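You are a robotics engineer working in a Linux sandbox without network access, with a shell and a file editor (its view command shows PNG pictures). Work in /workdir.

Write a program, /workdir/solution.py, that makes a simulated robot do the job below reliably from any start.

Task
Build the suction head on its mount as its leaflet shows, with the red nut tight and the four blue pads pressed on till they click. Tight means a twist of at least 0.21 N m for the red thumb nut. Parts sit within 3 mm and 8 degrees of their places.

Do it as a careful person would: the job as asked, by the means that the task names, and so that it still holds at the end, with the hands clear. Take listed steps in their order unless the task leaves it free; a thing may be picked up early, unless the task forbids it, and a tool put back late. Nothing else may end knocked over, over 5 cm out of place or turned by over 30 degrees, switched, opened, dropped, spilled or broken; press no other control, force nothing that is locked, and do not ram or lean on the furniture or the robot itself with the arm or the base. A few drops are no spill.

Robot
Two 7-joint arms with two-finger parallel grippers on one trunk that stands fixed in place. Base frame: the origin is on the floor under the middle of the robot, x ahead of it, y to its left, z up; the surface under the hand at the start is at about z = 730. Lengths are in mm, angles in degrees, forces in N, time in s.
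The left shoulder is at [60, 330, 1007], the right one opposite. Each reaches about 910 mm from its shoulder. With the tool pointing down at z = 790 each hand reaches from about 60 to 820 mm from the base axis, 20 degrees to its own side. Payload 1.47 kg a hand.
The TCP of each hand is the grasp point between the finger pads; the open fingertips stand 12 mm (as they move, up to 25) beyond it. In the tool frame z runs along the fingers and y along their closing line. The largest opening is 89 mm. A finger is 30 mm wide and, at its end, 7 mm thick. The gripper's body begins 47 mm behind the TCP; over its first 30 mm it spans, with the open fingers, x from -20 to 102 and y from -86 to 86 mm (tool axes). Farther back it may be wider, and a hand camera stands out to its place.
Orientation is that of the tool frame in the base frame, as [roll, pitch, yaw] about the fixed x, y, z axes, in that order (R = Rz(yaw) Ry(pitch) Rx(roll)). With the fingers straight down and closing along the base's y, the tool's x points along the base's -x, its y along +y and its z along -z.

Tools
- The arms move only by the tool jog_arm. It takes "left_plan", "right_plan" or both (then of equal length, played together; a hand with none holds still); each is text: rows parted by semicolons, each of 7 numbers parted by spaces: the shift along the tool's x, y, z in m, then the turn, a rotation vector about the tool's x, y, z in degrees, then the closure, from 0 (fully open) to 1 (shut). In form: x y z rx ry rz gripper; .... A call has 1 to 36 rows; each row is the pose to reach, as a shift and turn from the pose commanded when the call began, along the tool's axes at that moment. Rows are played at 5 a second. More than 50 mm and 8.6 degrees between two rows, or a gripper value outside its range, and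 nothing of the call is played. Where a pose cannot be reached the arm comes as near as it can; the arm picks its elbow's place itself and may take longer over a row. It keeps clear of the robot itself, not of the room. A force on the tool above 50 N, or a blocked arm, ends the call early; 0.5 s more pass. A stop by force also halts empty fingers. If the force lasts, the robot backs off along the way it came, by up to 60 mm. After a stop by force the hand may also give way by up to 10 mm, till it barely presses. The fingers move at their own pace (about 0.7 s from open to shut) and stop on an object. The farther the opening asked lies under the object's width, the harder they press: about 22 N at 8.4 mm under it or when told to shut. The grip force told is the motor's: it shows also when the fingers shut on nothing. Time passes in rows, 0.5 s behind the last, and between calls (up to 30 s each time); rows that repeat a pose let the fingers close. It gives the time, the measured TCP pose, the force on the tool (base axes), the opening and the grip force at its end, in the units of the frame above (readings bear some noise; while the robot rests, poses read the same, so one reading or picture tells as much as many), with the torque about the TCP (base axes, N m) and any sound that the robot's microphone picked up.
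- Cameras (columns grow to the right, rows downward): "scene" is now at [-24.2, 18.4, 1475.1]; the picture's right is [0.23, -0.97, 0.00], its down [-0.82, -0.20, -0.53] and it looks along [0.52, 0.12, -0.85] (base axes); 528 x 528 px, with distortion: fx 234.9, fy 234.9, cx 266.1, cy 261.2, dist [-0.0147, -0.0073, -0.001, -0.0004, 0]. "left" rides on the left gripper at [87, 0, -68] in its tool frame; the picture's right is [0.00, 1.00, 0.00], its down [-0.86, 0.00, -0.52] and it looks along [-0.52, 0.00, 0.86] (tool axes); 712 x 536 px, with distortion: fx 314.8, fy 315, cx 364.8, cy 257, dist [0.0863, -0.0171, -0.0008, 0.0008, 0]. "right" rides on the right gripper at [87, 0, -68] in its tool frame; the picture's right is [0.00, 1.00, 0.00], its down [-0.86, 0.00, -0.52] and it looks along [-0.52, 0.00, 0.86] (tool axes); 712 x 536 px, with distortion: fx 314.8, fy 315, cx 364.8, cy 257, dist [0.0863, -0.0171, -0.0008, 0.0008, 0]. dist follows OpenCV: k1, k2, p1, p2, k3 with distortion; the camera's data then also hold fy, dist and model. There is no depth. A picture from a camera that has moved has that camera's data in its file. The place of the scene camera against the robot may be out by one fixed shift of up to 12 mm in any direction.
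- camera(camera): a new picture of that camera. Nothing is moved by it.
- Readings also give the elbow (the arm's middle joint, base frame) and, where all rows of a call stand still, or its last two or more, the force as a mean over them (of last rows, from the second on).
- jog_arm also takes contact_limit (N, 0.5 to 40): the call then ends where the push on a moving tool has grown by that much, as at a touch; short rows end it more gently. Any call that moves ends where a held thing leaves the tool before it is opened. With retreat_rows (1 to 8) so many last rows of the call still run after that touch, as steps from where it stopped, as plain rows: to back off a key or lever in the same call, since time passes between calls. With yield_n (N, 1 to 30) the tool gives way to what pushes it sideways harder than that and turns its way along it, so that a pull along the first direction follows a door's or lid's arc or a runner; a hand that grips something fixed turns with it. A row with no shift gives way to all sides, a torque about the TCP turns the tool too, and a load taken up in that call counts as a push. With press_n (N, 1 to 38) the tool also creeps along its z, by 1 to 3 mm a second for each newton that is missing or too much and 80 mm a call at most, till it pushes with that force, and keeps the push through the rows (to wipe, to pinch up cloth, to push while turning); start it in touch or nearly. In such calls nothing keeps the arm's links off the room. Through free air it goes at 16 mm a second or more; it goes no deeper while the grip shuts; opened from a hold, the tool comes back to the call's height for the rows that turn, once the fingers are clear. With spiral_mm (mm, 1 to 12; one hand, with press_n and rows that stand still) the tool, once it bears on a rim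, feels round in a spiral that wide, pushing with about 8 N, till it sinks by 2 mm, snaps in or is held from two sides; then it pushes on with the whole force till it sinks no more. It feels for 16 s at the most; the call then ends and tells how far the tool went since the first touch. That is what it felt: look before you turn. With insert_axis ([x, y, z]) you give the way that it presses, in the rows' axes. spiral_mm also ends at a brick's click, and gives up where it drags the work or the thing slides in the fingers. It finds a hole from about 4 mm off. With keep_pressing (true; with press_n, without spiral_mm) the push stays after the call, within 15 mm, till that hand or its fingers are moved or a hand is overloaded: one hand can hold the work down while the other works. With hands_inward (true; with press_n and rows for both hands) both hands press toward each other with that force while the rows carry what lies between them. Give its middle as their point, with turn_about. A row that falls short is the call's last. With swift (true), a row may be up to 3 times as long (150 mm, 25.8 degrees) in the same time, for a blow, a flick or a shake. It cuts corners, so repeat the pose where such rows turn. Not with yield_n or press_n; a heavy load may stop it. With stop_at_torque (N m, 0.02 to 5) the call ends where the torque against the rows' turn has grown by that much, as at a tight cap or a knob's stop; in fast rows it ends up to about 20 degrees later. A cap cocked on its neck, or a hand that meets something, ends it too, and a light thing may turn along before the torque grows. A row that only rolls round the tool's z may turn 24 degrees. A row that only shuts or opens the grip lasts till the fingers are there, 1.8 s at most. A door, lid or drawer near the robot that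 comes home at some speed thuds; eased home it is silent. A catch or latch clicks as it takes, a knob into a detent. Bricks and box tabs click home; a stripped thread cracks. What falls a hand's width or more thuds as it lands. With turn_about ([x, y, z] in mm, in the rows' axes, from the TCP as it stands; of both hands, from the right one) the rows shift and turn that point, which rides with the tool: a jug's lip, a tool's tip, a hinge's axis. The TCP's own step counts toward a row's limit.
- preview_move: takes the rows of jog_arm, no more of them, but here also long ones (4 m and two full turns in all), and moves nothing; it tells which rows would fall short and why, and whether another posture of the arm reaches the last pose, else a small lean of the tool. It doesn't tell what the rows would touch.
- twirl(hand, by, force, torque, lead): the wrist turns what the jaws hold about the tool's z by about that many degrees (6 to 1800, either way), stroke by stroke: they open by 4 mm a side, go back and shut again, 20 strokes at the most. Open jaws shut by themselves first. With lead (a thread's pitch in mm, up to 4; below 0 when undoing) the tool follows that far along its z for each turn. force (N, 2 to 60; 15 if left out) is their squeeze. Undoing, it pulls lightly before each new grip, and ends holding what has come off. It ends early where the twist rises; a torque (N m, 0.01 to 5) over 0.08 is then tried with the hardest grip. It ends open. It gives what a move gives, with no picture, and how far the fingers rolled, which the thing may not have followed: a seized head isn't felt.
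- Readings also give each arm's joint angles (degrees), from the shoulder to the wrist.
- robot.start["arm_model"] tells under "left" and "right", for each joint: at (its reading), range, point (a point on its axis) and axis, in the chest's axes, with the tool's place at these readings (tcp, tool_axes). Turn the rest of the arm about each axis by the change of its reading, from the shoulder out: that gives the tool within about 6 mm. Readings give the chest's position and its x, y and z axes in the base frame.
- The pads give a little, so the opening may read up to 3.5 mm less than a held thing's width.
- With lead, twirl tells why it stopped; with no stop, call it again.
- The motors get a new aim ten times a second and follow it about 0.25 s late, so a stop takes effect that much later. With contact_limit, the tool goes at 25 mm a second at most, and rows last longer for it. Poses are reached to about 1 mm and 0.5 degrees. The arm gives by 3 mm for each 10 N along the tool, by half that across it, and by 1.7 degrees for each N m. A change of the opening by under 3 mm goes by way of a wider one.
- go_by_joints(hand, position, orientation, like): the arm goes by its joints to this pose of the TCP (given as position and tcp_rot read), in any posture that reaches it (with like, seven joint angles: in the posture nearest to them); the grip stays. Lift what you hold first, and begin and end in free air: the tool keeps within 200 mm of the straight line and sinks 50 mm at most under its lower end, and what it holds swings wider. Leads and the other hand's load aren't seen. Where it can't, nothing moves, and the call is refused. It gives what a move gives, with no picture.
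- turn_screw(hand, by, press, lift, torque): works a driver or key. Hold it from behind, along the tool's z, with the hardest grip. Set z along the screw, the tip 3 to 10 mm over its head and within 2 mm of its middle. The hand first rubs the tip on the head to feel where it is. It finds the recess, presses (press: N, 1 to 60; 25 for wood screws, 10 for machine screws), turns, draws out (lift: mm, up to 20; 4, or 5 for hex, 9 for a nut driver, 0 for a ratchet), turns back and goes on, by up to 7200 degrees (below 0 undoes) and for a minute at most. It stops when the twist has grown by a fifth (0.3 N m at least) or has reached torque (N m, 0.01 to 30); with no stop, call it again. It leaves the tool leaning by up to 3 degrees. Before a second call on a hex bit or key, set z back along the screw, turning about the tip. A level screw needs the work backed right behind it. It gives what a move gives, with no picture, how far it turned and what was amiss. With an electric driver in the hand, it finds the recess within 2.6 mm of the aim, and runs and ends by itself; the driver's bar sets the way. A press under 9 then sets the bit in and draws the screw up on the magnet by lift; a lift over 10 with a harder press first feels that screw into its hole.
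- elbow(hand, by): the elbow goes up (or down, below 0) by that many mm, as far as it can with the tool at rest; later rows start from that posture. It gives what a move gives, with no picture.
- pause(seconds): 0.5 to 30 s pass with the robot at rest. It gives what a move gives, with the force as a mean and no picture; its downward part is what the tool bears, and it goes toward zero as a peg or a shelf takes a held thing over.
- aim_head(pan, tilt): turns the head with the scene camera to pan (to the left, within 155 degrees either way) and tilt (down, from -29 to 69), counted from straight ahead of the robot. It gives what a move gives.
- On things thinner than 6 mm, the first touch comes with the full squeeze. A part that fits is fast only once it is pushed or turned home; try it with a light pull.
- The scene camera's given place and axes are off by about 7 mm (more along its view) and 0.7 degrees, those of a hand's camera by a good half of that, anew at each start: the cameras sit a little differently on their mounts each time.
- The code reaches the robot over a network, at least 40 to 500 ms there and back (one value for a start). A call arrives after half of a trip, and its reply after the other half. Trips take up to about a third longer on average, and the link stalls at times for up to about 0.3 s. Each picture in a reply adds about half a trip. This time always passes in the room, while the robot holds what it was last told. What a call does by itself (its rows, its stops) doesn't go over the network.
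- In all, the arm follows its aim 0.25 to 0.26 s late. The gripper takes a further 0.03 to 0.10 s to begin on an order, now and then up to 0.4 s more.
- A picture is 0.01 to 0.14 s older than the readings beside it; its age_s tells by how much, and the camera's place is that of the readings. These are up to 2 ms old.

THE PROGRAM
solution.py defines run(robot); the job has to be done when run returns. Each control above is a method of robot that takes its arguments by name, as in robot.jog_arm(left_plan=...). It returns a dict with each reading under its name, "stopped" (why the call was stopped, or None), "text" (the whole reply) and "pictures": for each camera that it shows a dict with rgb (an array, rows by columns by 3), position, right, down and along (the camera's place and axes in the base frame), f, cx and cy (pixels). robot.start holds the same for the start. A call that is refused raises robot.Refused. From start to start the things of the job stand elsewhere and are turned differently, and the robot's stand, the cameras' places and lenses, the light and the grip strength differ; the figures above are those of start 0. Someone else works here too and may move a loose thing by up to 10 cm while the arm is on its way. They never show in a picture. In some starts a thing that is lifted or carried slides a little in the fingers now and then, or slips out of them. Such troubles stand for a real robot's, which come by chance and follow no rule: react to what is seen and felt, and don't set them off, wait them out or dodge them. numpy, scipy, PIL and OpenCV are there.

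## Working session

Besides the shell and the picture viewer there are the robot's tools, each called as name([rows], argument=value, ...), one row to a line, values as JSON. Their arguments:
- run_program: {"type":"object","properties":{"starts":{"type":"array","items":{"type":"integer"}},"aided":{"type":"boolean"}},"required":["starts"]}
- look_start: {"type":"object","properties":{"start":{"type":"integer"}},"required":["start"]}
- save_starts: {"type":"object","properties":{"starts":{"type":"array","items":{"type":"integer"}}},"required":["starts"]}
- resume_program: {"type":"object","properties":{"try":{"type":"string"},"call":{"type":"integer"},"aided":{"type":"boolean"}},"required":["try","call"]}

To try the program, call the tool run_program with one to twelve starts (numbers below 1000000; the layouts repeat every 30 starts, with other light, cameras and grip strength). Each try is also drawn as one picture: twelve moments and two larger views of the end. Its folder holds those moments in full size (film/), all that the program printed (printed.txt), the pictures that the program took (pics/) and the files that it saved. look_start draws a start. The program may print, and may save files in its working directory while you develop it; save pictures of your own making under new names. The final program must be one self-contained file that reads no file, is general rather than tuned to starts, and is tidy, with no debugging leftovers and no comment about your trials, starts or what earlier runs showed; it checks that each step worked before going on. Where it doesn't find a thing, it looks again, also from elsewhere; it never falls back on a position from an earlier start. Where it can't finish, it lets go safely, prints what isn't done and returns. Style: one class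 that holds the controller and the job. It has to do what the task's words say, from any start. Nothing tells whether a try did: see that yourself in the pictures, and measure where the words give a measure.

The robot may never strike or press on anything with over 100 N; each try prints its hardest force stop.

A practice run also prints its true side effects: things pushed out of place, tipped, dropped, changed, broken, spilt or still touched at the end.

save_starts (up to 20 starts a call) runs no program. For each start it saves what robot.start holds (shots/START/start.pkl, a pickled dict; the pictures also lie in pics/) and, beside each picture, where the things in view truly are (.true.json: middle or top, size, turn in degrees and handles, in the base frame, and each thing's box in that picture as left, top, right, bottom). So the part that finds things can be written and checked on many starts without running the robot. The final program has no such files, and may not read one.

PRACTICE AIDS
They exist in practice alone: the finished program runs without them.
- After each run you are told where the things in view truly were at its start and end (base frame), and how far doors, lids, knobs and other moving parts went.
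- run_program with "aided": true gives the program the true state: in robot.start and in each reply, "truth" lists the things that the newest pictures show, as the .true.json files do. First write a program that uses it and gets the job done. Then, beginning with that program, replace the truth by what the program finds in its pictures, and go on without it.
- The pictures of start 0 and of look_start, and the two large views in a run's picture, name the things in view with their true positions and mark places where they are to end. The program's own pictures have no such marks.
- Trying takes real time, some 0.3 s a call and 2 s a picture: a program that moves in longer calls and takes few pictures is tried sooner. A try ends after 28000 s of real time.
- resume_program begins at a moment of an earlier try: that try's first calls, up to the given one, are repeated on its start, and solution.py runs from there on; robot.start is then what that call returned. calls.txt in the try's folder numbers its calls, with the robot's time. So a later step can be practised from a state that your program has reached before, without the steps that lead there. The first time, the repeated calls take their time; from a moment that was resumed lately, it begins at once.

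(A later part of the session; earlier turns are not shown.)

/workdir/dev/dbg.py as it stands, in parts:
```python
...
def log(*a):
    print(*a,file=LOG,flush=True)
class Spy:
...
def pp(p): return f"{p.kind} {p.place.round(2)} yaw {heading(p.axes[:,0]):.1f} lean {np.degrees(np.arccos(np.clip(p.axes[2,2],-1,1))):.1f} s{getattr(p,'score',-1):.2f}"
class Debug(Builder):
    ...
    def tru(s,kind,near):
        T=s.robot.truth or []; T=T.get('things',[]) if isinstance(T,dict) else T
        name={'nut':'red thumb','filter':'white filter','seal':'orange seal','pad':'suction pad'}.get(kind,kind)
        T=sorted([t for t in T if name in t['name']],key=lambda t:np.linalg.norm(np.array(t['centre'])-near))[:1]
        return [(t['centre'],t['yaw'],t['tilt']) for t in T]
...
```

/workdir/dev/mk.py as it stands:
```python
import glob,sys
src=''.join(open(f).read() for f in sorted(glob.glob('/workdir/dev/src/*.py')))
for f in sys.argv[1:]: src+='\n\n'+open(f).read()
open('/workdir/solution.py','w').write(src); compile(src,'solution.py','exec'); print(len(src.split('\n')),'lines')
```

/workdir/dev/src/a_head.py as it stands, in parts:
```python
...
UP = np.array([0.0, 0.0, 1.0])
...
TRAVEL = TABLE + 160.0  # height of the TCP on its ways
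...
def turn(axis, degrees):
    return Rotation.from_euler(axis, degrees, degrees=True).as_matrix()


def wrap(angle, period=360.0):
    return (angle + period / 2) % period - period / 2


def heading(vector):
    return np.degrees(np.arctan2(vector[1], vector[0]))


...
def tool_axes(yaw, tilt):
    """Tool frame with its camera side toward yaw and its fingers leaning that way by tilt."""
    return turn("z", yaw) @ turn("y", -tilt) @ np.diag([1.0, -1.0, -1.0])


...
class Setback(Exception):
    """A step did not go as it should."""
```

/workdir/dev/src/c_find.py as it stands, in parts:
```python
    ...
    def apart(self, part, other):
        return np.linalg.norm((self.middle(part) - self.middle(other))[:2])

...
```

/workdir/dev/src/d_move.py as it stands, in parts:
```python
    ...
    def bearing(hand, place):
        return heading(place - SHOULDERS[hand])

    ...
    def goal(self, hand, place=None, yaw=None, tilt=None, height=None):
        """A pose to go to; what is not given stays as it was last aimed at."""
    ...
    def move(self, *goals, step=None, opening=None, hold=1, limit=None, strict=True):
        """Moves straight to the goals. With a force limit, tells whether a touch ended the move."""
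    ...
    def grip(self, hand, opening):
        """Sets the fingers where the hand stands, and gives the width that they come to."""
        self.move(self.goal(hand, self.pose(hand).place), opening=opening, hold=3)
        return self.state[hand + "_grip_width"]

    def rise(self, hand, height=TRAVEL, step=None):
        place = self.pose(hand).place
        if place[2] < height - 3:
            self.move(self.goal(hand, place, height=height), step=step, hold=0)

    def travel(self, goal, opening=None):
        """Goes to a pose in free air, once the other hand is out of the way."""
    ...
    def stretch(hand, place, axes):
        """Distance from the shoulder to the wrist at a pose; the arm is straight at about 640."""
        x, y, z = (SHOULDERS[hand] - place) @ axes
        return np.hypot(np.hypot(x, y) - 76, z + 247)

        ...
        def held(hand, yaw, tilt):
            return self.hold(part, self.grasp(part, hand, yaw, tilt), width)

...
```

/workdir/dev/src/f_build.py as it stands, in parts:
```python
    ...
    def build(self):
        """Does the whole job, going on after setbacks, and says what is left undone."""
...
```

run_program(starts=[321,325,327,329], aided=true)

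```text
start 321: the program ran to its end; ended at 1092 s after 502 calls; force stops 0; side effects: sh cross on the floor; picture: runs/034_start321/film.png
truly, at the start (base frame, mm): black coupling middle [650.0, 75.0, 773.0], turned -101.0 degrees; orange seal middle [373.0, 205.0, 748.0], turned -89.0 degrees; orange seal middle [374.0, 115.0, 748.0], turned -89.0 degrees; white filter middle [569.0, 238.0, 745.0], turned -172.0 degrees; green filter sleeve middle [507.0, 62.0, 745.0], turned -153.0 degrees; silver cross middle [567.0, -233.0, 741.0], turned -78.0 degrees; red thumb nut middle [488.0, -73.0, 737.0], turned -141.0 degrees; blue suction pad middle [331.0, 45.0, 743.0], turned -92.0 degrees; blue suction pad middle [630.0, -68.0, 743.0], turned -163.0 degrees; blue suction pad middle [334.0, -229.0, 743.0], turned -62.0 degrees; blue suction pad middle [349.0, -119.0, 743.0], turned 15.0 degrees; pad board middle [410.0, -157.0, 737.0], turned -90.0 degrees; seal board middle [373.0, 160.0, 741.0], turned -89.0 degrees; black thumb nut middle [460.0, 352.0, 737.0], turned 90.0 degrees; dock sign middle [385.0, 390.0, 757.0], turned -90.0 degrees; black holder ring middle [538.0, 347.0, 740.0], turned 90.0 degrees
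truly, at the end (base frame, mm): black coupling middle [545.0, -22.0, 785.0], turned -90.0 degrees; orange seal middle [546.0, -22.0, 799.0], turned -110.0 degrees; orange seal middle [546.0, -22.0, 764.0], turned -90.0 degrees; green filter sleeve middle [546.0, -22.0, 782.0], turned -153.0 degrees; silver cross middle [379.0, -62.0, 11.0], turned 67.0 degrees; red thumb nut middle [492.0, -184.0, 737.0], turned -46.0 degrees; blue suction pad middle [321.0, 55.0, 743.0], turned -70.0 degrees; blue suction pad middle [630.0, -68.0, 743.0], turned -163.0 degrees; blue suction pad middle [334.0, -229.0, 743.0], turned -62.0 degrees; blue suction pad middle [349.0, -119.0, 743.0], turned 15.0 degrees; blue limit sensor middle [400.0, -474.0, 743.0], turned -96.0 degrees; black grip middle [395.0, -547.0, 743.0], turned 90.0 degrees; dock sign middle [385.0, 390.0, 757.0], turned -90.0 degrees; yellow limit sensor middle [400.0, -400.0, 743.0], turned -84.0 degrees; black thumb nut middle [460.0, 427.0, 737.0], turned 90.0 degrees; white scale bar middle [480.0, -442.0, 737.0], turned -88.0 degrees
## t326 step5 Setback: TEST put cross on stack
## cross ['cross [468.26 -24.3  736.92] yaw -46.7 lean 6.8 s1.00'] [([467.0, -24.0, 748.0], 44.0, 7)]
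## t383 step5 Setback: TEST put cross on pad
## cross [] [([379.0, -62.0, 11.0], 67.0, 0)]
## cross [] [([379.0, -62.0, 11.0], 67.0, 0)]
## cross [] [([379.0, -62.0, 11.0], 67.0, 0)]
## cross [] [([379.0, -62.0, 11.0], 67.0, 0)]
## t469 step5 Setback: no cross was found
## cross [] [([379.0, -62.0, 11.0], 67.0, 0)]
## cross [] [([379.0, -62.0, 11.0], 67.0, 0)]
## cross [] [([379.0, -62.0, 11.0], 67.0, 0)]
## cross [] [([379.0, -62.0, 11.0], 67.0, 0)]
## t561 step5 Setback: no cross was found
## cross [] [([379.0, -62.0, 11.0], 67.0, 0)]
## cross [] [([379.0, -62.0, 11.0], 67.0, 0)]
## cross [] [([379.0, -62.0, 11.0], 67.0, 0)]
## cross [] [([379.0, -62.0, 11.0], 67.0, 0)]
## t657 step5 Setback: no cross was found
## cross [] [([379.0, -62.0, 11.0], 67.0, 0)]
## cross [] [([379.0, -62.0, 11.0], 67.0, 0)]
## cross [] [([379.0, -62.0, 11.0], 67.0, 0)]
## cross [] [([379.0, -62.0, 11.0], 67.0, 0)]
## t751 step5 Setback: no cross was found
## cross [] [([379.0, -62.0, 11.0], 67.0, 0)]
## cross [] [([379.0, -62.0, 11.0], 67.0, 0)]
## cross [] [([379.0, -62.0, 11.0], 67.0, 0)]
## cross [] [([379.0, -62.0, 11.0], 67.0, 0)]
## t857 step5 Setback: no cross was found
## cross [] [([379.0, -62.0, 11.0], 67.0, 0)]
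## cross [] [([379.0, -62.0, 11.0], 67.0, 0)]
## cross [] [([379.0, -62.0, 11.0], 67.0, 0)]
## cross [] [([379.0, -62.0, 11.0], 67.0, 0)]
## t964 step5 Setback: no cross was found
## cross [] [([379.0, -62.0, 11.0], 67.0, 0)]
## cross [] [([379.0, -62.0, 11.0], 67.0, 0)]
## cross [] [([379.0, -62.0, 11.0], 67.0, 0)]
## cross [] [([379.0, -62.0, 11.0], 67.0, 0)]
## t1072 step5 Setback: no cross was found
## t1092 step5 Not done: cross, nut, pad, pad, pad, pad

start 325: the program ran to its end; ended at 1149 s after 512 calls; force stops 0; side effects: sh cross on the floor; picture: runs/034_start325/film.png
truly, at the start (base frame, mm): black coupling middle [666.0, 182.0, 773.0], turned 40.0 degrees; orange seal middle [525.0, 140.0, 748.0], turned -127.0 degrees; orange seal middle [471.0, 68.0, 748.0], turned -127.0 degrees; white filter middle [502.0, -39.0, 745.0], turned 119.0 degrees; green filter sleeve middle [687.0, -52.0, 745.0], turned -66.0 degrees; silver cross middle [582.0, -303.0, 741.0], turned 78.0 degrees; red thumb nut middle [529.0, -108.0, 737.0], turned -147.0 degrees; blue suction pad middle [383.0, 134.0, 743.0], turned 90.0 degrees; blue suction pad middle [434.0, -52.0, 743.0], turned 67.0 degrees; blue suction pad middle [392.0, -183.0, 743.0], turned 109.0 degrees; blue suction pad middle [389.0, -259.0, 743.0], turned 10.0 degrees; seal board middle [498.0, 104.0, 741.0], turned -127.0 degrees; pad board middle [460.0, -207.0, 737.0], turned -90.0 degrees; yellow limit sensor middle [450.0, -450.0, 743.0], turned -84.0 degrees; black thumb nut middle [510.0, 302.0, 737.0], turned 90.0 degrees; dock sign middle [435.0, 340.0, 757.0], turned -90.0 degrees
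truly, at the end (base frame, mm): black coupling middle [595.0, -72.0, 785.0], turned 90.0 degrees; orange seal middle [596.0, -71.0, 799.0], turned -141.0 degrees; orange seal middle [595.0, -72.0, 764.0], turned -127.0 degrees; green filter sleeve middle [595.0, -70.0, 782.0], turned -65.0 degrees; red thumb nut middle [420.0, 24.0, 737.0], turned -102.0 degrees; blue suction pad middle [371.0, 136.0, 743.0], turned 79.0 degrees; blue suction pad middle [434.0, -52.0, 743.0], turned 67.0 degrees; blue suction pad middle [392.0, -183.0, 743.0], turned 109.0 degrees; blue suction pad middle [389.0, -259.0, 743.0], turned 10.0 degrees; blue limit sensor middle [450.0, -524.0, 743.0], turned -96.0 degrees; yellow limit sensor middle [450.0, -450.0, 743.0], turned -84.0 degrees; dock beam middle [460.0, 602.0, 747.0], turned -90.0 degrees; black grip middle [445.0, -597.0, 743.0], turned 90.0 degrees; dock sign middle [435.0, 340.0, 757.0], turned -90.0 degrees; beam rest middle [460.0, 602.0, 736.0], turned -90.0 degrees; white scale bar middle [530.0, -492.0, 737.0], turned -88.0 degrees
## t349 step5 Setback: TEST put cross on stack
## cross ['cross [ 540.93 -155.35  730.01] yaw 69.2 lean 0.0 s0.94'] [([543.0, -156.0, 747.0], 68.0, 5)]
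## t403 step5 Setback: TEST put cross on pad
## cross [] [([310.0, 174.0, 11.0], 166.0, 180)]
## cross [] [([310.0, 174.0, 11.0], 166.0, 180)]
## cross [] [([310.0, 174.0, 11.0], 166.0, 180)]
## cross [] [([310.0, 174.0, 11.0], 166.0, 180)]
## t492 step5 Setback: no cross was found
## cross [] [([310.0, 174.0, 11.0], 166.0, 180)]
## cross [] [([310.0, 174.0, 11.0], 166.0, 180)]
## cross [] [([310.0, 174.0, 11.0], 166.0, 180)]
## cross [] [([310.0, 174.0, 11.0], 166.0, 180)]
## t587 step5 Setback: no cross was found
## cross [] [([310.0, 174.0, 11.0], 166.0, 180)]
## cross [] [([310.0, 174.0, 11.0], 166.0, 180)]
## cross [] [([310.0, 174.0, 11.0], 166.0, 180)]
## cross [] [([310.0, 174.0, 11.0], 166.0, 180)]
## t690 step5 Setback: no cross was found
## cross [] [([310.0, 174.0, 11.0], 166.0, 180)]
## cross [] [([310.0, 174.0, 11.0], 166.0, 180)]
## cross [] [([310.0, 174.0, 11.0], 166.0, 180)]
## cross [] [([310.0, 174.0, 11.0], 166.0, 180)]
## t792 step5 Setback: no cross was found
## cross [] [([310.0, 174.0, 11.0], 166.0, 180)]
## cross [] [([310.0, 174.0, 11.0], 166.0, 180)]
## cross [] [([310.0, 174.0, 11.0], 166.0, 180)]
## cross [] [([310.0, 174.0, 11.0], 166.0, 180)]
## t903 step5 Setback: no cross was found
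## cross [] [([310.0, 174.0, 11.0], 166.0, 180)]
## cross [] [([310.0, 174.0, 11.0], 166.0, 180)]
## cross [] [([310.0, 174.0, 11.0], 166.0, 180)]
## cross [] [([310.0, 174.0, 11.0], 166.0, 180)]
## t1016 step5 Setback: no cross was found
## cross [] [([310.0, 174.0, 11.0], 166.0, 180)]
## cross [] [([310.0, 174.0, 11.0], 166.0, 180)]
## cross [] [([310.0, 174.0, 11.0], 166.0, 180)]
## cross [] [([310.0, 174.0, 11.0], 166.0, 180)]
## t1126 step5 Setback: no cross was found
## t1149 step5 Not done: cross, nut, pad, pad, pad, pad

start 327: the program ran to its end; ended at 1038 s after 484 calls; force stops 0; side effects: sh cross on the floor; picture: runs/034_start327/film.png
truly, at the start (base frame, mm): black coupling middle [658.0, 129.0, 773.0], turned -4.0 degrees; orange seal middle [461.0, 215.0, 748.0], turned -91.0 degrees; orange seal middle [459.0, 125.0, 748.0], turned -91.0 degrees; white filter middle [575.0, 158.0, 745.0], turned 166.0 degrees; green filter sleeve middle [672.0, 45.0, 745.0], turned -173.0 degrees; silver cross middle [651.0, -212.0, 741.0], turned 88.0 degrees; red thumb nut middle [607.0, 248.0, 737.0], turned 127.0 degrees; blue suction pad middle [377.0, -66.0, 743.0], turned 151.0 degrees; blue suction pad middle [533.0, -82.0, 743.0], turned -137.0 degrees; blue suction pad middle [510.0, -258.0, 743.0], turned 167.0 degrees; blue suction pad middle [536.0, -180.0, 743.0], turned -151.0 degrees; pad board middle [460.0, -107.0, 737.0], turned -90.0 degrees; seal board middle [460.0, 170.0, 741.0], turned -91.0 degrees; yellow limit sensor middle [450.0, -350.0, 743.0], turned -84.0 degrees; dock sign middle [435.0, 440.0, 757.0], turned -90.0 degrees; black thumb nut middle [510.0, 402.0, 737.0], turned 90.0 degrees
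truly, at the end (base frame, mm): black coupling middle [595.0, 28.0, 785.0], turned 0.0 degrees; orange seal middle [596.0, 27.0, 799.0], turned -103.0 degrees; orange seal middle [596.0, 27.0, 764.0], turned -91.0 degrees; green filter sleeve middle [595.0, 27.0, 782.0], turned 113.0 degrees; silver cross middle [307.0, -181.0, 11.0], turned -119.0 degrees; red thumb nut middle [607.0, 248.0, 737.0], turned 127.0 degrees; blue suction pad middle [382.0, -47.0, 743.0], turned -174.0 degrees; blue suction pad middle [533.0, -82.0, 743.0], turned -137.0 degrees; blue suction pad middle [510.0, -258.0, 743.0], turned 167.0 degrees; blue suction pad middle [536.0, -180.0, 743.0], turned -151.0 degrees; dock sign middle [435.0, 440.0, 757.0], turned -90.0 degrees; black grip middle [445.0, -497.0, 743.0], turned 90.0 degrees; sign foot middle [435.0, 440.0, 739.0], turned -90.0 degrees; blue limit sensor middle [450.0, -424.0, 743.0], turned -96.0 degrees; black thumb nut middle [510.0, 477.0, 737.0], turned 90.0 degrees; black thumb nut middle [510.0, 402.0, 737.0], turned 90.0 degrees
## t285 step5 Setback: TEST put cross on stack
## cross ['cross [570.15 111.08 730.01] yaw 74.0 lean 0.0 s0.97'] [([571.0, 112.0, 748.0], 75.0, 7)]
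## t340 step5 Setback: TEST put cross on pad
## cross [] [([307.0, -181.0, 11.0], -119.0, 180)]
## cross [] [([307.0, -181.0, 11.0], -119.0, 180)]
## cross [] [([307.0, -181.0, 11.0], -119.0, 180)]
## cross [] [([307.0, -181.0, 11.0], -119.0, 180)]
## t427 step5 Setback: no cross was found
## cross [] [([307.0, -181.0, 11.0], -119.0, 180)]
## cross [] [([307.0, -181.0, 11.0], -119.0, 180)]
## cross [] [([307.0, -181.0, 11.0], -119.0, 180)]
## cross [] [([307.0, -181.0, 11.0], -119.0, 180)]
## t515 step5 Setback: no cross was found
## cross [] [([307.0, -181.0, 11.0], -119.0, 180)]
## cross [] [([307.0, -181.0, 11.0], -119.0, 180)]
## cross [] [([307.0, -181.0, 11.0], -119.0, 180)]
## cross [] [([307.0, -181.0, 11.0], -119.0, 180)]
## t608 step5 Setback: no cross was found
## cross [] [([307.0, -181.0, 11.0], -119.0, 180)]
## cross [] [([307.0, -181.0, 11.0], -119.0, 180)]
## cross [] [([307.0, -181.0, 11.0], -119.0, 180)]
## cross [] [([307.0, -181.0, 11.0], -119.0, 180)]
## t702 step5 Setback: no cross was found
## cross [] [([307.0, -181.0, 11.0], -119.0, 180)]
## cross [] [([307.0, -181.0, 11.0], -119.0, 180)]
## cross [] [([307.0, -181.0, 11.0], -119.0, 180)]
## cross [] [([307.0, -181.0, 11.0], -119.0, 180)]
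## t802 step5 Setback: no cross was found
## cross [] [([307.0, -181.0, 11.0], -119.0, 180)]
## cross [] [([307.0, -181.0, 11.0], -119.0, 180)]
## cross [] [([307.0, -181.0, 11.0], -119.0, 180)]
## cross [] [([307.0, -181.0, 11.0], -119.0, 180)]
## t910 step5 Setback: no cross was found
## cross [] [([307.0, -181.0, 11.0], -119.0, 180)]
## cross [] [([307.0, -181.0, 11.0], -119.0, 180)]
## cross [] [([307.0, -181.0, 11.0], -119.0, 180)]
## cross [] [([307.0, -181.0, 11.0], -119.0, 180)]
## t1018 step5 Setback: no cross was found
## t1038 step5 Not done: cross, nut, pad, pad, pad, pad

start 329: the program ran to its end; ended at 576 s after 268 calls; force stops 0; side effects: none; picture: runs/034_start329/film.png
truly, at the start (base frame, mm): black coupling middle [597.0, 309.0, 773.0], turned 61.0 degrees; orange seal middle [382.0, 360.0, 748.0], turned -112.0 degrees; orange seal middle [349.0, 276.0, 748.0], turned -112.0 degrees; white filter middle [509.0, 365.0, 745.0], turned 81.0 degrees; green filter sleeve middle [487.0, 295.0, 745.0], turned 94.0 degrees; silver cross middle [528.0, -68.0, 741.0], turned 8.0 degrees; red thumb nut middle [341.0, 107.0, 737.0], turned -26.0 degrees; blue suction pad middle [641.0, 160.0, 743.0], turned 7.0 degrees; blue suction pad middle [454.0, 160.0, 743.0], turned 135.0 degrees; blue suction pad middle [338.0, 19.0, 743.0], turned -140.0 degrees; blue suction pad middle [573.0, 198.0, 743.0], turned -73.0 degrees; black thumb nut middle [460.0, 502.0, 737.0], turned 90.0 degrees; black holder ring middle [538.0, 497.0, 740.0], turned 90.0 degrees; dock sign middle [385.0, 540.0, 757.0], turned -90.0 degrees; pad board middle [410.0, -7.0, 737.0], turned -90.0 degrees; black holder ring middle [620.0, 497.0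, 740.0], turned 90.0 degrees
truly, at the end (base frame, mm): black coupling middle [545.0, 128.0, 785.0], turned 90.0 degrees; orange seal middle [545.0, 128.0, 799.0], turned 158.0 degrees; orange seal middle [545.0, 127.0, 764.0], turned 159.0 degrees; green filter sleeve middle [544.0, 126.0, 782.0], turned 67.0 degrees; silver cross middle [545.0, 127.0, 813.0], turned -87.0 degrees; red thumb nut middle [341.0, 107.0, 737.0], turned -26.0 degrees; blue suction pad middle [641.0, 160.0, 743.0], turned 7.0 degrees; blue suction pad middle [454.0, 160.0, 743.0], turned 135.0 degrees; blue suction pad middle [338.0, 19.0, 743.0], turned -140.0 degrees; blue suction pad middle [550.0, 284.0, 743.0], turned -102.0 degrees; pad board middle [410.0, -7.0, 737.0], turned -90.0 degrees; black grip middle [395.0, -397.0, 743.0], turned 90.0 degrees; slide rail middle [367.0, -564.0, 737.0], turned -91.0 degrees; slide rail middle [423.0, -576.0, 737.0], turned -89.0 degrees; suction head leaflet middle [838.0, 164.0, 863.0], turned -88.0 degrees; seal board middle [366.0, 318.0, 741.0], turned -112.0 degrees
## t368 step5 Setback: TEST put cross on stack
## cross ['cross [518.84 233.71 730.  ] yaw 13.8 lean 0.0 s0.96'] [([521.0, 233.0, 747.0], 15.0, 5)]
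## cross ['cross [518.76 233.63 730.  ] yaw 13.8 lean 0.0 s0.96'] [([521.0, 233.0, 747.0], 15.0, 5)]
## t455 step5 Setback: TEST put cross on pad
## cross ['cross [535.15 231.88 747.18] yaw 70.7 lean 14.0 s1.00'] [([534.0, 229.0, 757.0], -19.0, 14)]
## t543 step5 Setback: TEST put cross on post
## cross [] [([545.0, 127.0, 813.0], -87.0, 0)]
## CRASH           ^^^^^^^^^^^^^^^^^^^^^^^^^^^^
RuntimeError: enough
```

```bash
cd /workdir; for s in 321 325 327; do grep -B2 'TEST put cross on pad' runs/034_start$s/log.txt | head -2 | cut -c1-170; done; echo; sed -n '/TEST put cross on pad/,/TEST put cross on post/p' runs/034_start329/log.txt | grep -v camera | sed -n '14,60p' | cut -c1-190
```

```text
188 jog r t381.7 at [296.1, 80.7, 787.6] err [-0.9  0.2  0. ] y81 t0 j7 -45.3 F [-0.6, 0.2, -1.9] w 61.5 lim4
189 jog r t383.1 at [296.2, 80.6, 787.6] err [ 0.1 -0.1  0. ] y81 t0 j7 -44.8 F [0.0, -0.1, -0.5] w 89.1 heard: thud, thud
198 jog r t401.4 at [353.4, 172.1, 786.5] err [ 0.2 -1.2  1.1] y87 t0 j7 -4.7 F [0.1, 0.1, -1.7] w 61.3 lim4
199 jog r t402.8 at [353.6, 172.4, 786.7] err [0.2 0.3 0.2] y87 t0 j7 -4.8 F [0.9, -0.1, -1.1] w 88.9 heard: thud
170 jog r t338.2 at [333.8, -47.9, 785.8] err [ 0.4  0.8 -0.1] y15 t0 j7 50.8 F [1.0, 0.3, 0.3] w 61.6 lim4
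171 jog r t339.5 at [333.0, -48.1, 785.0] err [-0.8 -0.2 -0.8] y15 t0 j7 50.7 F [-0.2, 0.4, -0.2] w 88.7 heard: thud

    pad [641.11 160.37 730.  ] yaw 0.0 lean 0.0 s0.99 [([641.0, 160.0, 743.0], 7.0, 0)]
    pad [338.26  19.43 730.  ] yaw 0.0 lean 0.0 s0.99 [([338.0, 19.0, 743.0], -140.0, 0)]
    nut [340.66 107.66 730.  ] yaw 0.0 lean 0.0 s0.99 [([341.0, 107.0, 737.0], -26.0, 0)]
## cross ['cross [535.15 231.88 747.18] yaw 70.7 lean 14.0 s1.00'] [([534.0, 229.0, 757.0], -19.0, 14)]
STEP 5 cross t 469.7
222 jog r t484.5 at [399.8, -496.2, 1006.7] err [-0.2 -1.2  0. ] y-26 t0 j7 -43.2 F [-0.3, 0.1, 0.5] w 88.6
223 jog l t486.9 at [534.2, 229.5, 889.2] err [-0.4 -1.1 -0.9] y-19 t0 j7 -5.8 F [-0.1, -1.2, 0.4] w 40.0
   seen ['pad 338,19,730 1.00', 'cross 535,232,746 1.00 up1.0', 'pad 454,160,730 1.00', 'nut 340,107,730 1.00']
CONFIRM True cross [535.15 231.88 747.18] yaw 70.7 lean 14.0 s1.00 -> cross [534.72 232.06 746.45] yaw 70.7 lean 14.0 s1.00 [([534.0, 229.0, 757.0], -19.0, 14)] 5
225 jog l t489.4 at [487.4, 246.7, 889.5] err [ 0.7 -0.7 -0.6] y-19 t2 j7 -9.6 F [0.9, -0.3, 0.3] w 40.0
226 jog l t493.1 at [487.7, 249.9, 819.9] err [1.  2.5 1. ] y-19 t2 j7 -7.7 F [0.7, -0.1, 0.1] w 40.0 lim6
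227 jog l t496.0 at [488.0, 245.7, 771.3] err [-0.4 -1.2 -0.6] y-19 t2 j7 -5.3 F [-0.8, -0.1, 0.5] w 40.0 lim6
228 jog l t497.1 at [487.7, 246.7, 770.4] err [-0.7 -0.2  0. ] y-19 t2 j7 -5.4 F [-0.1, 0.4, 0.0] w 40.0 lim6
229 jog l t498.2 at [488.5, 246.7, 768.9] err [ 0.1 -0.2  0. ] y-19 t2 j7 -5.3 F [0.0, 0.1, 0.3] w 40.0 lim6
230 jog l t499.7 at [489.2, 246.7, 768.9] err [0.7 0.  0. ] y-19 t2 j7 -6.0 F [-0.4, 0.2, 0.0] w 24.3
231 jog l t501.7 at [486.4, 247.7, 818.3] err [-0.3  0.3 -0.6] y-19 t2 j7 -7.3 F [0.4, 0.7, -2.3] w 24.3
232 jog l t503.2 at [486.0, 247.9, 890.3] err [-0.4  0.2  0.2] y-19 t2 j7 -8.8 F [0.2, -0.5, -1.5] w 24.3
HOLD cross [46.98 -0.   24.21] -> [46.98 -0.   24.21] tilt 1.8 score 0.48 mid [531.11 232.26 873.45] [([531.0, 231.0, 878.0], -19.0, 14)]
234 jog l t507.1 at [516.5, -12.6, 891.8] err [0.4 0.5 1.7] y-45 t2 j7 -1.8 F [0.2, -0.4, -1.5] w 24.3
235 jog l t508.9 at [515.7, -13.1, 786.5] err [-0.4  0.  -1.3] y-45 t2 j7 1.1 F [0.0, 0.2, -1.6] w 24.3
236 jog l t511.0 at [514.9, -13.0, 759.7] err [-1.2  0.1  1.9] y-45 t2 j7 1.9 F [-0.8, 0.1, -1.8] w 23.2 lim5
237 jog l t512.5 at [516.3, -13.5, 756.7] err [ 0.2 -0.4  7.9] y-45 t2 j7 2.0 F [-0.4, -0.3, -1.1] w 22.1 lim3 stopped in row 4 (left hand): the force on the tool changed by as much as was a
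238 jog l t514.0 at [515.2, -13.6, 757.1] err [-1.1 -0.1  0.4] y-45 t2 j7 2.4 F [-0.8, 0.5, -0.1] w 39.6
239 jog l t515.3 at [515.7, -12.3, 781.1] err [ 0.5  1.3 -1. ] y-45 t2 j7 1.0 F [0.7, 1.3, -0.8] w 39.6
SETDOWN cross [549.97 -47.51 730.  ] yaw 44.9 lean 0.0 s-1.00
240 jog l t516.8 at [516.5, -12.6, 891.0] err [ 0.8 -0.3  0.9] y-45 t2 j7 -2.1 F [-0.1, -0.1, 0.9] w 39.6
241 jog l t519.7 at [550.3, -47.3, 889.9] err [ 0.3  0.2 -0.2] y-0 t0 j7 41.9 F [0.1, 0.5, -0.4] w 78.6
   seen ['cross 550,-47,730 1.00', 'pad 454,160,730 1.00', 'pad 338,20,730 0.98']
CONFIRM True cross [549.97 -47.51 730.  ] yaw 44.9 lean 0.0 s-1.00 -> cross [549.93 -47.19 730.  ] yaw 44.8 lean 0.0 s-1.00 [([550.0, -47.0, 741.0], -45.0, 0)] 5
243 jog l t525.9 at [550.3, -47.9, 802.7] err [ 0.4 -0.7 -0.2] y-0 t0 j7 43.0 F [0.9, -0.4, 0.1] w 78.6 lim6
244 jog l t528.8 at [549.3, -47.0, 756.2] err [-0.6  0.2  0.3] y-0 t0 j7 43.2 F [0.6, 0.0, -0.5] w 78.6 lim6
245 jog l t530.0 at [550.2, -46.9, 753.2] err [0.3 0.3 0.3] y-0 t0 j7 43.2 F [1.0, 0.3, -0.9] w 78.6 lim6
246 jog l t532.0 at [549.5, -47.2, 753.4] err [-0.7 -0.3  0.2] y-0 t0 j7 43.3 F [-0.1, -0.5, -0.8] w 60.6
247 jog l t533.7 at [552.1, -47.2, 802.4] err [ 2.2 -0.  -0.5] y-0 t0 j7 42.3 F [0.7, -0.2, -1.8] w 60.6
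248 jog l t535.2 at [549.1, -47.7, 890.4] err [-3.  -0.5  0.3] y-0 t0 j7 41.8 F [-0.9, 0.0, -2.4] w 60.6
249 jog l t538.5 at [547.6, 128.1, 898.6] err [ 1.6 -0.1 -1.5] y-61 t0 j7 -34.3 F [-0.2, 0.0, -2.2] w 60.6
250 jog l t541.3 at [546.5, 128.7, 853.2] err [0.5 0.5 0.8] y-61 t0 j7 -32.7 F [-0.1, -0.1, -1.3] w 60.6 lim4
251 jog l t542.8 at [546.5, 128.7, 853.3] err [0.  0.  0.1] y-61 t0 j7 -32.7 F [-0.4, 0.4, 0.1] w 88.1
## t543 step5 Setback: TEST put cross on post
```

```bash
cd /workdir; cat > dev/t_cross.py <<'E'
class Lean(Debug):
    k=0
    def put_on(s):
        if len(s.built)==5 and s.k<5:
            s.k+=1; rng=np.random.default_rng(int(s.mount.place[0]*1000)+s.k); h=s.held.hand; s.rise(h); tilt=0
            mode=['straddle','post','pad','post','straddle'][s.k-1]; b=s.bearing(h,s.mount.place)
            if mode=='pad':
                pads=[p for p in s.parts if p.kind=='pad' and s.stretch(h,p.place+UP*160,tool_axes(0,0))<580 and p.place[0]>s.mount.place[0]-200]
                if pads:
                    p=max(pads,key=lambda p:min(s.apart(p,o) for o in s.parts+[s.mount] if o is not p)); d=turn('z',rng.uniform(-80,80))[:,0]; to=p.place+d*rng.uniform(30,50)+UP*32
                    yaw=heading(d)+45+rng.uniform(-12,12); b=s.bearing(h,to); yaw=b+wrap(yaw-b,90)
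                else: mode='post'
            if mode=='straddle':
                yaw=b+rng.uniform(-50,50); tilt=rng.uniform(28,42); to=s.mount.place-turn('z',yaw)[:,0]*55+UP*(57*np.sin(np.radians(tilt))+1)
            if mode=='post': yaw=b+rng.uniform(-50,50); tilt=rng.uniform(0,45); to=s.mount.place+UP*95
            g=s.goal(h,to-tool_axes(yaw,tilt)@s.held.offset,yaw,tilt)
            s.travel(s.goal(h,g.place,yaw,tilt,height=TRAVEL+40)); s.move(g,step=4,limit=3)
            held,s.held=s.held,None; s.grip(h,89); s.move(s.goal(h,g.place-60*g.axes[:,2]),step=10)
            raise Setback(f'TEST put cross on {mode} tilt {tilt:.0f}')
        super().put_on()
    def build_step(s):
        if len(s.built)>=6: raise RuntimeError('enough')
        super().build_step()
    def recover(s):
        super().recover()
        if len(s.built)==5: log('## cross',[pp(p)[6:] for p in s.parts if p.kind=='cross'],s.tru('cross',s.mount.place),s.placed)
    def say(s,t):
        super().say(t)
        if 'no cross' in t: raise RuntimeError('lost')
def run(robot):
    b=Lean(robot); Spy.LIMIT=1300
    try: b.build()
    except Exception as e: log('## END',repr(e)); log(traceback.format_exc())
    print(''.join(l[:130]+('' if len(l)<=130 else '\n') for l in open('log.txt') if l.startswith('##')))
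E
python3 dev/mk.py dev/dbg.py dev/t_cross.py
```

```text
1539 lines
```

run_program(starts=[321,325,327,312], aided=true)

```text
start 321: the program ran to its end; ended at 1301 s after 504 calls; force stops 0; side effects: none; picture: runs/035_start321/film.png
truly, at the start (base frame, mm): black coupling middle [650.0, 75.0, 773.0], turned -101.0 degrees; orange seal middle [373.0, 205.0, 748.0], turned -89.0 degrees; orange seal middle [374.0, 115.0, 748.0], turned -89.0 degrees; white filter middle [569.0, 238.0, 745.0], turned -172.0 degrees; green filter sleeve middle [507.0, 62.0, 745.0], turned -153.0 degrees; silver cross middle [567.0, -233.0, 741.0], turned -78.0 degrees; red thumb nut middle [488.0, -73.0, 737.0], turned -141.0 degrees; blue suction pad middle [331.0, 45.0, 743.0], turned -92.0 degrees; blue suction pad middle [630.0, -68.0, 743.0], turned -163.0 degrees; blue suction pad middle [334.0, -229.0, 743.0], turned -62.0 degrees; blue suction pad middle [349.0, -119.0, 743.0], turned 15.0 degrees; pad board middle [410.0, -157.0, 737.0], turned -90.0 degrees; seal board middle [373.0, 160.0, 741.0], turned -89.0 degrees; black thumb nut middle [460.0, 352.0, 737.0], turned 90.0 degrees; dock sign middle [385.0, 390.0, 757.0], turned -90.0 degrees; black holder ring middle [538.0, 347.0, 740.0], turned 90.0 degrees
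truly, at the end (base frame, mm): black coupling middle [545.0, -22.0, 785.0], turned -90.0 degrees; orange seal middle [546.0, -22.0, 799.0], turned -106.0 degrees; white filter middle [546.0, -23.0, 782.0], turned 158.0 degrees; green filter sleeve middle [546.0, -23.0, 782.0], turned -153.0 degrees; silver cross middle [490.0, -35.0, 761.0], turned -34.0 degrees; red thumb nut middle [489.0, -182.0, 737.0], turned -105.0 degrees; blue suction pad middle [331.0, 45.0, 743.0], turned -92.0 degrees; blue suction pad middle [334.0, -229.0, 743.0], turned -62.0 degrees; blue suction pad middle [349.0, -119.0, 743.0], turned 15.0 degrees; pad board middle [410.0, -157.0, 737.0], turned -90.0 degrees; blue limit sensor middle [400.0, -474.0, 743.0], turned -96.0 degrees; black grip middle [395.0, -547.0, 743.0], turned 90.0 degrees; seal board middle [373.0, 160.0, 741.0], turned -89.0 degrees; yellow limit sensor middle [400.0, -400.0, 743.0], turned -84.0 degrees; white scale bar middle [480.0, -442.0, 737.0], turned -88.0 degrees; suction head leaflet middle [823.0, 28.0, 863.0], turned -83.0 degrees
## t333 step5 Setback: TEST put cross on straddle tilt 36
## cross ['[494.1  -33.02 749.75] yaw 60.7 lean 22.9 s1.00'] [([490.0, -35.0, 761.0], -34.0, 23)] False
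## t578 step5 Setback: the cross could not be picked up
## cross ['[494.1  -33.05 749.53] yaw 60.7 lean 22.8 s1.00'] [([490.0, -35.0, 761.0], -34.0, 23)] False
## t818 step5 Setback: the cross could not be picked up
## cross ['[494.34 -33.22 749.99] yaw 60.7 lean 23.0 s1.00'] [([490.0, -35.0, 761.0], -34.0, 23)] False
## t1058 step5 Setback: the cross could not be picked up
## cross ['[494.1  -33.24 749.73] yaw 60.7 lean 22.9 s1.00'] [([490.0, -35.0, 761.0], -34.0, 23)] False
## END RuntimeError('too long')

start 325: the program ran to its end; ended at 514 s after 264 calls; force stops 0; side effects: none; picture: runs/035_start325/film.png
truly, at the start (base frame, mm): black coupling middle [666.0, 182.0, 773.0], turned 40.0 degrees; orange seal middle [525.0, 140.0, 748.0], turned -127.0 degrees; orange seal middle [471.0, 68.0, 748.0], turned -127.0 degrees; white filter middle [502.0, -39.0, 745.0], turned 119.0 degrees; green filter sleeve middle [687.0, -52.0, 745.0], turned -66.0 degrees; silver cross middle [582.0, -303.0, 741.0], turned 78.0 degrees; red thumb nut middle [529.0, -108.0, 737.0], turned -147.0 degrees; blue suction pad middle [383.0, 134.0, 743.0], turned 90.0 degrees; blue suction pad middle [434.0, -52.0, 743.0], turned 67.0 degrees; blue suction pad middle [392.0, -183.0, 743.0], turned 109.0 degrees; blue suction pad middle [389.0, -259.0, 743.0], turned 10.0 degrees; seal board middle [498.0, 104.0, 741.0], turned -127.0 degrees; pad board middle [460.0, -207.0, 737.0], turned -90.0 degrees; yellow limit sensor middle [450.0, -450.0, 743.0], turned -84.0 degrees; black thumb nut middle [510.0, 302.0, 737.0], turned 90.0 degrees; dock sign middle [435.0, 340.0, 757.0], turned -90.0 degrees
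truly, at the end (base frame, mm): black coupling middle [595.0, -72.0, 785.0], turned 0.0 degrees; orange seal middle [595.0, -72.0, 799.0], turned -158.0 degrees; orange seal middle [595.0, -72.0, 764.0], turned -128.0 degrees; green filter sleeve middle [595.0, -72.0, 782.0], turned -66.0 degrees; silver cross middle [594.0, -73.0, 813.0], turned 2.0 degrees; red thumb nut middle [540.0, -201.0, 737.0], turned -132.0 degrees; blue suction pad middle [383.0, 134.0, 743.0], turned 90.0 degrees; blue suction pad middle [434.0, -52.0, 743.0], turned 67.0 degrees; blue suction pad middle [392.0, -183.0, 743.0], turned 109.0 degrees; blue suction pad middle [389.0, -259.0, 743.0], turned 10.0 degrees; pad board middle [460.0, -207.0, 737.0], turned -90.0 degrees; seal board middle [498.0, 104.0, 741.0], turned -127.0 degrees; suction head leaflet middle [871.0, -30.0, 863.0], turned -86.0 degrees; dock beam middle [460.0, 602.0, 747.0], turned -90.0 degrees; dock sign middle [435.0, 340.0, 757.0], turned -90.0 degrees; beam rest middle [460.0, 602.0, 736.0], turned -90.0 degrees
## t192 step2 Setback: the fingers did not close on the filter
## t397 step5 Setback: TEST put cross on straddle tilt 31
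## cross ['[529.65 -80.98 737.88] yaw 59.0 lean 8.7 s0.94'] [([528.0, -82.0, 749.0], 59.0, 9)] False
## t488 step5 Setback: TEST put cross on post tilt 12
## cross [] [([594.0, -73.0, 813.0], 2.0, 0)] True
## END RuntimeError('enough')

start 327: the program ran to its end; ended at 715 s after 359 calls; force stops 0; side effects: none; picture: runs/035_start327/film.png
truly, at the start (base frame, mm): black coupling middle [658.0, 129.0, 773.0], turned -4.0 degrees; orange seal middle [461.0, 215.0, 748.0], turned -91.0 degrees; orange seal middle [459.0, 125.0, 748.0], turned -91.0 degrees; white filter middle [575.0, 158.0, 745.0], turned 166.0 degrees; green filter sleeve middle [672.0, 45.0, 745.0], turned -173.0 degrees; silver cross middle [651.0, -212.0, 741.0], turned 88.0 degrees; red thumb nut middle [607.0, 248.0, 737.0], turned 127.0 degrees; blue suction pad middle [377.0, -66.0, 743.0], turned 151.0 degrees; blue suction pad middle [533.0, -82.0, 743.0], turned -137.0 degrees; blue suction pad middle [510.0, -258.0, 743.0], turned 167.0 degrees; blue suction pad middle [536.0, -180.0, 743.0], turned -151.0 degrees; pad board middle [460.0, -107.0, 737.0], turned -90.0 degrees; seal board middle [460.0, 170.0, 741.0], turned -91.0 degrees; yellow limit sensor middle [450.0, -350.0, 743.0], turned -84.0 degrees; dock sign middle [435.0, 440.0, 757.0], turned -90.0 degrees; black thumb nut middle [510.0, 402.0, 737.0], turned 90.0 degrees
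truly, at the end (base frame, mm): black coupling middle [595.0, 28.0, 785.0], turned 0.0 degrees; orange seal middle [596.0, 28.0, 799.0], turned -106.0 degrees; orange seal middle [596.0, 28.0, 764.0], turned -91.0 degrees; green filter sleeve middle [597.0, 29.0, 782.0], turned 113.0 degrees; silver cross middle [596.0, 28.0, 813.0], turned 3.0 degrees; red thumb nut middle [607.0, 248.0, 737.0], turned 127.0 degrees; blue suction pad middle [377.0, -66.0, 743.0], turned 151.0 degrees; blue suction pad middle [533.0, -84.0, 743.0], turned -130.0 degrees; blue suction pad middle [510.0, -258.0, 743.0], turned 167.0 degrees; blue suction pad middle [536.0, -180.0, 743.0], turned -151.0 degrees; pad board middle [460.0, -107.0, 737.0], turned -90.0 degrees; seal board middle [460.0, 170.0, 741.0], turned -91.0 degrees; suction head leaflet middle [844.0, 9.0, 863.0], turned -90.0 degrees; black grip middle [445.0, -497.0, 743.0], turned 90.0 degrees; blue limit sensor middle [450.0, -424.0, 743.0], turned -96.0 degrees; yellow limit sensor middle [450.0, -350.0, 743.0], turned -84.0 degrees
## t296 step5 Setback: TEST put cross on straddle tilt 36
## cross ['[577.68 -34.69 738.42] yaw 30.0 lean 8.9 s0.83'] [([577.0, -36.0, 749.0], 121.0, 9)] False
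## t390 step5 Setback: TEST put cross on post tilt 28
## cross ['[593.67  27.92 812.21] yaw 43.3 lean 6.4 s1.00'] [([593.0, 28.0, 823.0], -137.0, 6)] False
## t466 step5 Setback: TEST put cross on pad tilt 0
## cross ['[ 540.45 -111.81  756.7 ] yaw -71.7 lean 0.7 s0.99'] [([540.0, -112.0, 768.0], -162.0, 0)] False
## t523 step5 Setback: TEST put cross on post tilt 35
## cross ['[597.03  29.07 821.67] yaw -46.6 lean 38.0 s0.94'] [([590.0, 28.0, 830.0], 134.0, 38)] False
## t614 step5 Setback: TEST put cross on straddle tilt 37
## cross ['[536.62   6.56 738.08] yaw -28.0 lean 9.2 s0.94'] [([535.0, 6.0, 749.0], -28.0, 9)] False
## END RuntimeError('enough')

start 312: the program ran to its end; ended at 923 s after 417 calls; force stops 0; side effects: none; picture: runs/035_start312/film.png
truly, at the start (base frame, mm): black coupling middle [554.0, 140.0, 773.0], turned 92.0 degrees; orange seal middle [383.0, 204.0, 748.0], turned -87.0 degrees; orange seal middle [387.0, 114.0, 748.0], turned -87.0 degrees; white filter middle [468.0, 168.0, 745.0], turned 58.0 degrees; green filter sleeve middle [364.0, 25.0, 745.0], turned -80.0 degrees; silver cross middle [574.0, -297.0, 741.0], turned 83.0 degrees; red thumb nut middle [543.0, 9.0, 737.0], turned 44.0 degrees; blue suction pad middle [302.0, -281.0, 743.0], turned 93.0 degrees; blue suction pad middle [510.0, -158.0, 743.0], turned -111.0 degrees; blue suction pad middle [587.0, -139.0, 743.0], turned -25.0 degrees; blue suction pad middle [441.0, -175.0, 743.0], turned -94.0 degrees; pad board middle [360.0, -157.0, 737.0], turned -90.0 degrees; seal board middle [385.0, 159.0, 741.0], turned -87.0 degrees; slide table middle [540.0, -447.0, 748.0], turned -93.0 degrees; white scale bar middle [430.0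, -442.0, 737.0], turned -88.0 degrees; yellow limit sensor middle [350.0, -400.0, 743.0], turned -84.0 degrees
truly, at the end (base frame, mm): black coupling middle [495.0, -22.0, 785.0], turned 90.0 degrees; orange seal middle [495.0, -21.0, 799.0], turned -105.0 degrees; orange seal middle [496.0, -21.0, 764.0], turned -102.0 degrees; green filter sleeve middle [495.0, -20.0, 782.0], turned -49.0 degrees; silver cross middle [495.0, -22.0, 813.0], turned -90.0 degrees; red thumb nut middle [472.0, -221.0, 737.0], turned -12.0 degrees; blue suction pad middle [302.0, -281.0, 743.0], turned 93.0 degrees; blue suction pad middle [504.0, -162.0, 743.0], turned -71.0 degrees; blue suction pad middle [587.0, -139.0, 743.0], turned -25.0 degrees; blue suction pad middle [428.0, -184.0, 743.0], turned -56.0 degrees; pad board middle [360.0, -157.0, 737.0], turned -90.0 degrees; suction head leaflet middle [735.0, 22.0, 863.0], turned -89.0 degrees; seal board middle [384.0, 159.0, 741.0], turned -87.0 degrees; black thumb nut middle [410.0, 427.0, 737.0], turned 90.0 degrees; dock sign middle [335.0, 390.0, 757.0], turned -90.0 degrees; black holder ring middle [488.0, 427.0, 740.0], turned 90.0 degrees
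## t342 step5 Setback: TEST put cross on straddle tilt 36
## cross ['[475.66 -72.71 744.66] yaw 115.4 lean 13.8 s0.99'] [([475.0, -75.0, 756.0], 115.0, 16)] False
## t433 step5 Setback: TEST put cross on post tilt 5
## cross ['[495.02 -20.51 811.06] yaw 16.9 lean 6.9 s1.00'] [([493.0, -21.0, 823.0], 106.0, 7)] False
## t514 step5 Setback: TEST put cross on pad tilt 0
## cross ['[ 483.48 -193.87  752.8 ] yaw 89.4 lean 13.8 s1.00'] [([484.0, -196.0, 763.0], 89.0, 14)] False
## t569 step5 Setback: the fingers met something on the way to the cross
## cross ['[ 481.63 -193.98  753.16] yaw 88.2 lean 13.8 s1.00'] [([483.0, -197.0, 763.0], 88.0, 14)] False
## t623 step5 Setback: the fingers met something on the way to the cross
## cross ['[ 480.78 -201.97  742.14] yaw -171.5 lean 13.6 s1.00'] [([482.0, -200.0, 753.0], 100.0, 13)] False
## t727 step5 Setback: TEST put cross on post tilt 27
## cross ['[494.09 -22.29 811.5 ] yaw -45.6 lean 6.3 s1.00'] [([493.0, -21.0, 823.0], -45.0, 7)] False
## t815 step5 Setback: TEST put cross on straddle tilt 33
## cross ['[451.4  -75.26 730.  ] yaw 10.9 lean 0.0 s0.92'] [([453.0, -77.0, 749.0], 9.0, 8)] False
## END RuntimeError('enough')
```

```bash
cd /workdir; sed -n '/TEST put cross on straddle/,$p' runs/035_start321/log.txt | grep -v '^    [a-z]' | sed -n '17,42p' | cut -c1-200; echo; sed -n '/TEST put cross on pad/,/TEST put cross on post/p' runs/035_start312/log.txt | grep -v 'camera\|^    [cn]\|t17 \|t24 ' | sed -n '6,24p' | cut -c1-190
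```

```text
181 camera left
182 camera right
SURVEY mount [544.62 -22.06 729.97] yaw 90.0 lean 0.0 s0.98 (array([736.24, -21.57, 729.99]), np.float64(6.000000000000001), (np.float64(-170.0), np.float64(250.0))) 361
## cross ['[494.1  -33.02 749.75] yaw 60.7 lean 22.9 s1.00'] [([490.0, -35.0, 761.0], -34.0, 23)] False
STEP 5 cross t 348.9
183 jog l t363.4 at [400.9, 496.9, 1007.0] err [0.9 1.9 0.1] y26 t0 j7 18.8 F [0.2, 0.3, -0.3] w 88.6
184 jog r t366.8 at [491.0, -34.3, 891.5] err [-0.9 -0.7  1.1] y61 t0 j7 -15.7 F [0.4, 0.2, -0.2] w 39.6
185 camera right
   seen ['pad 630,-68,730 1.00', 'pad 333,-230,730 0.99', 'pad 330,45,730 0.95', 'cross 494,-34,751 0.90 up0.9']
CONFIRM True cross [494.1  -33.02 749.75] yaw 60.7 lean 22.9 s1.00 -> cross [494.12 -33.92 751.04] yaw -34.0 lean 22.7 s1.00 [([490.0, -35.0, 761.0], -34.0, 23)] 6
186 jog r t371.4 at [399.8, -494.8, 1007.9] err [-0.2  0.2  0.5] y-26 t0 j7 -3.2 F [0.1, 0.2, -0.5] w 39.6
187 jog l t376.0 at [491.5, -34.9, 890.1] err [-0.4 -0.5  0.2] y-34 t0 j7 -0.9 F [0.6, 0.7, -1.1] w 39.7
188 camera left
   seen ['pad 349,-119,730 1.00', 'pad 330,45,730 1.00', 'nut 488,-182,730 0.99', 'cross 494,-34,751 0.91 up0.9']
CONFIRM True cross [494.12 -33.92 751.04] yaw -34.0 lean 22.7 s1.00 -> cross [494.33 -33.76 751.26] yaw 60.7 lean 22.9 s1.00 [([490.0, -35.0, 761.0], -34.0, 23)] 6
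189 jog l t381.3 at [402.0, 494.5, 1008.5] err [ 2.  -0.5  1.6] y26 t0 j7 19.2 F [-0.6, -0.6, 0.2] w 39.7
190 jog r t385.5 at [491.2, -34.6, 890.7] err [-0.9 -0.3  0.3] y61 t0 j7 -16.3 F [-0.4, 1.2, -1.3] w 39.6
191 camera right
   seen ['pad 333,-230,730 1.00', 'pad 630,-68,730 0.98', 'pad 329,45,730 0.95', 'cross 494,-34,751 0.90 up0.9']
CONFIRM True cross [494.33 -33.76 751.26] yaw 60.7 lean 22.9 s1.00 -> cross [494.04 -33.89 751.09] yaw -34.0 lean 22.8 s1.00 [([490.0, -35.0, 761.0], -34.0, 23)] 6
192 jog r t390.1 at [400.8, -496.3, 1008.3] err [ 0.8 -1.3  0.9] y-26 t0 j7 -3.6 F [0.0, 0.1, 0.1] w 39.6
193 jog l t394.7 at [493.5, -34.0, 887.0] err [ 1.7  0.4 -2.9] y-34 t0 j7 -0.9 F [-0.3, 0.1, 0.5] w 39.7
194 camera left
   seen ['pad 330,45,730 1.00', 'pad 349,-119,730 1.00', 'nut 488,-182,730 0.99', 'cross 494,-34,751 0.91 up0.9']
CONFIRM True cross [494.04 -33.89 751.09] yaw -34.0 lean 22.8 s1.00 -> cross [494.09 -33.62 751.  ] yaw 60.7 lean 23.0 s1.00 [([490.0, -35.0, 761.0], -34.0, 23)] 6
195 jog l t399.8 at [401.7, 497.5, 1005.6] err [ 1.7  2.5 -1.3] y26 t0 j7 19.4 F [-0.7, 0.3, 0.3] w 39.7

    pad [ 301.58 -281.79  730.  ] yaw -0.0 lean 0.0 s1.00 [([302.0, -281.0, 743.0], 93.0, 0)]
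    pad [ 587.05 -139.2   730.  ] yaw -0.0 lean 0.0 s0.99 [([587.0, -139.0, 743.0], -25.0, 0)]
    pad [ 506.96 -166.9   730.  ] yaw -0.0 lean 0.0 s0.71 [([507.0, -163.0, 746.0], -109.0, 22)]
    pad [ 443.17 -168.86  739.09] yaw -95.5 lean 74.2 s0.84 [([442.0, -179.0, 745.0], -95.0, 16)]
## cross ['[ 483.48 -193.87  752.8 ] yaw 89.4 lean 13.8 s1.00'] [([484.0, -196.0, 763.0], 89.0, 14)] False
STEP 5 cross t 526.9
258 jog l t552.1 at [399.6, 495.9, 1008.3] err [-0.4  0.9  1.3] y26 t0 j7 3.2 F [0.0, -0.1, 0.1] w 88.6
259 jog r t556.6 at [483.6, -195.5, 889.0] err [-0.3 -0.3 -0.7] y89 t0 j7 -73.5 F [0.2, 0.5, -0.5] w 39.2
   seen ['pad 301,-281,730 0.99', 'cross 483,-194,753 0.99 up1.0', 'pad 587,-139,730 0.99']
CONFIRM True cross [ 483.48 -193.87  752.8 ] yaw 89.4 lean 13.8 s1.00 -> cross [ 483.49 -193.9   752.59] yaw 89.5 lean 13.7 s1.00 [([484.0, -196.0, 763.0], 89.0, 14)] 5
261 jog r t560.9 at [483.2, -242.5, 889.8] err [-0.3  0.1  0.1] y89 t2 j7 -76.7 F [-0.2, 0.5, -0.2] w 39.2
262 jog r t564.7 at [484.6, -242.5, 813.9] err [ 1.1  0.1 -0.3] y89 t2 j7 -96.6 F [0.0, -0.1, -0.3] w 39.2 lim6
263 jog r t567.6 at [483.1, -242.7, 768.1] err [-0.4 -0.1  0.9] y89 t2 j7 -105.1 F [-1.1, 0.1, 1.6] w 39.5 lim6
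264 jog r t568.7 at [482.8, -242.5, 767.9] err [-0.7  0.1  3.7] y89 t2 j7 -105.1 F [-0.5, 0.5, 2.5] w 39.2 lim6 stopped in row 2 (right hand): the force on the tool changed by as much as was
## t569 step5 Setback: the fingers met something on the way to the cross
265 jog r t570.1 at [482.4, -242.5, 766.7] err [-0.4  0.  -1.2] y89 t2 j7 -105.3 F [-0.6, -0.6, 0.3] w 47.1
266 jog r t571.8 at [484.0, -242.4, 814.3] err [0.5 0.2 0.1] y89 t2 j7 -97.2 F [-0.3, -0.2, -0.2] w 47.1
267 jog r t574.1 at [484.1, -242.1, 889.6] err [ 0.1  0.3 -0.1] y89 t2 j7 -75.8 F [0.2, 0.0, -0.7] w 47.1
268 jog r t575.1 at [483.6, -242.2, 929.8] err [-0.5 -0.1  0.1] y89 t2 j7 -69.0 F [-0.2, 0.4, -0.4] w 47.1
```

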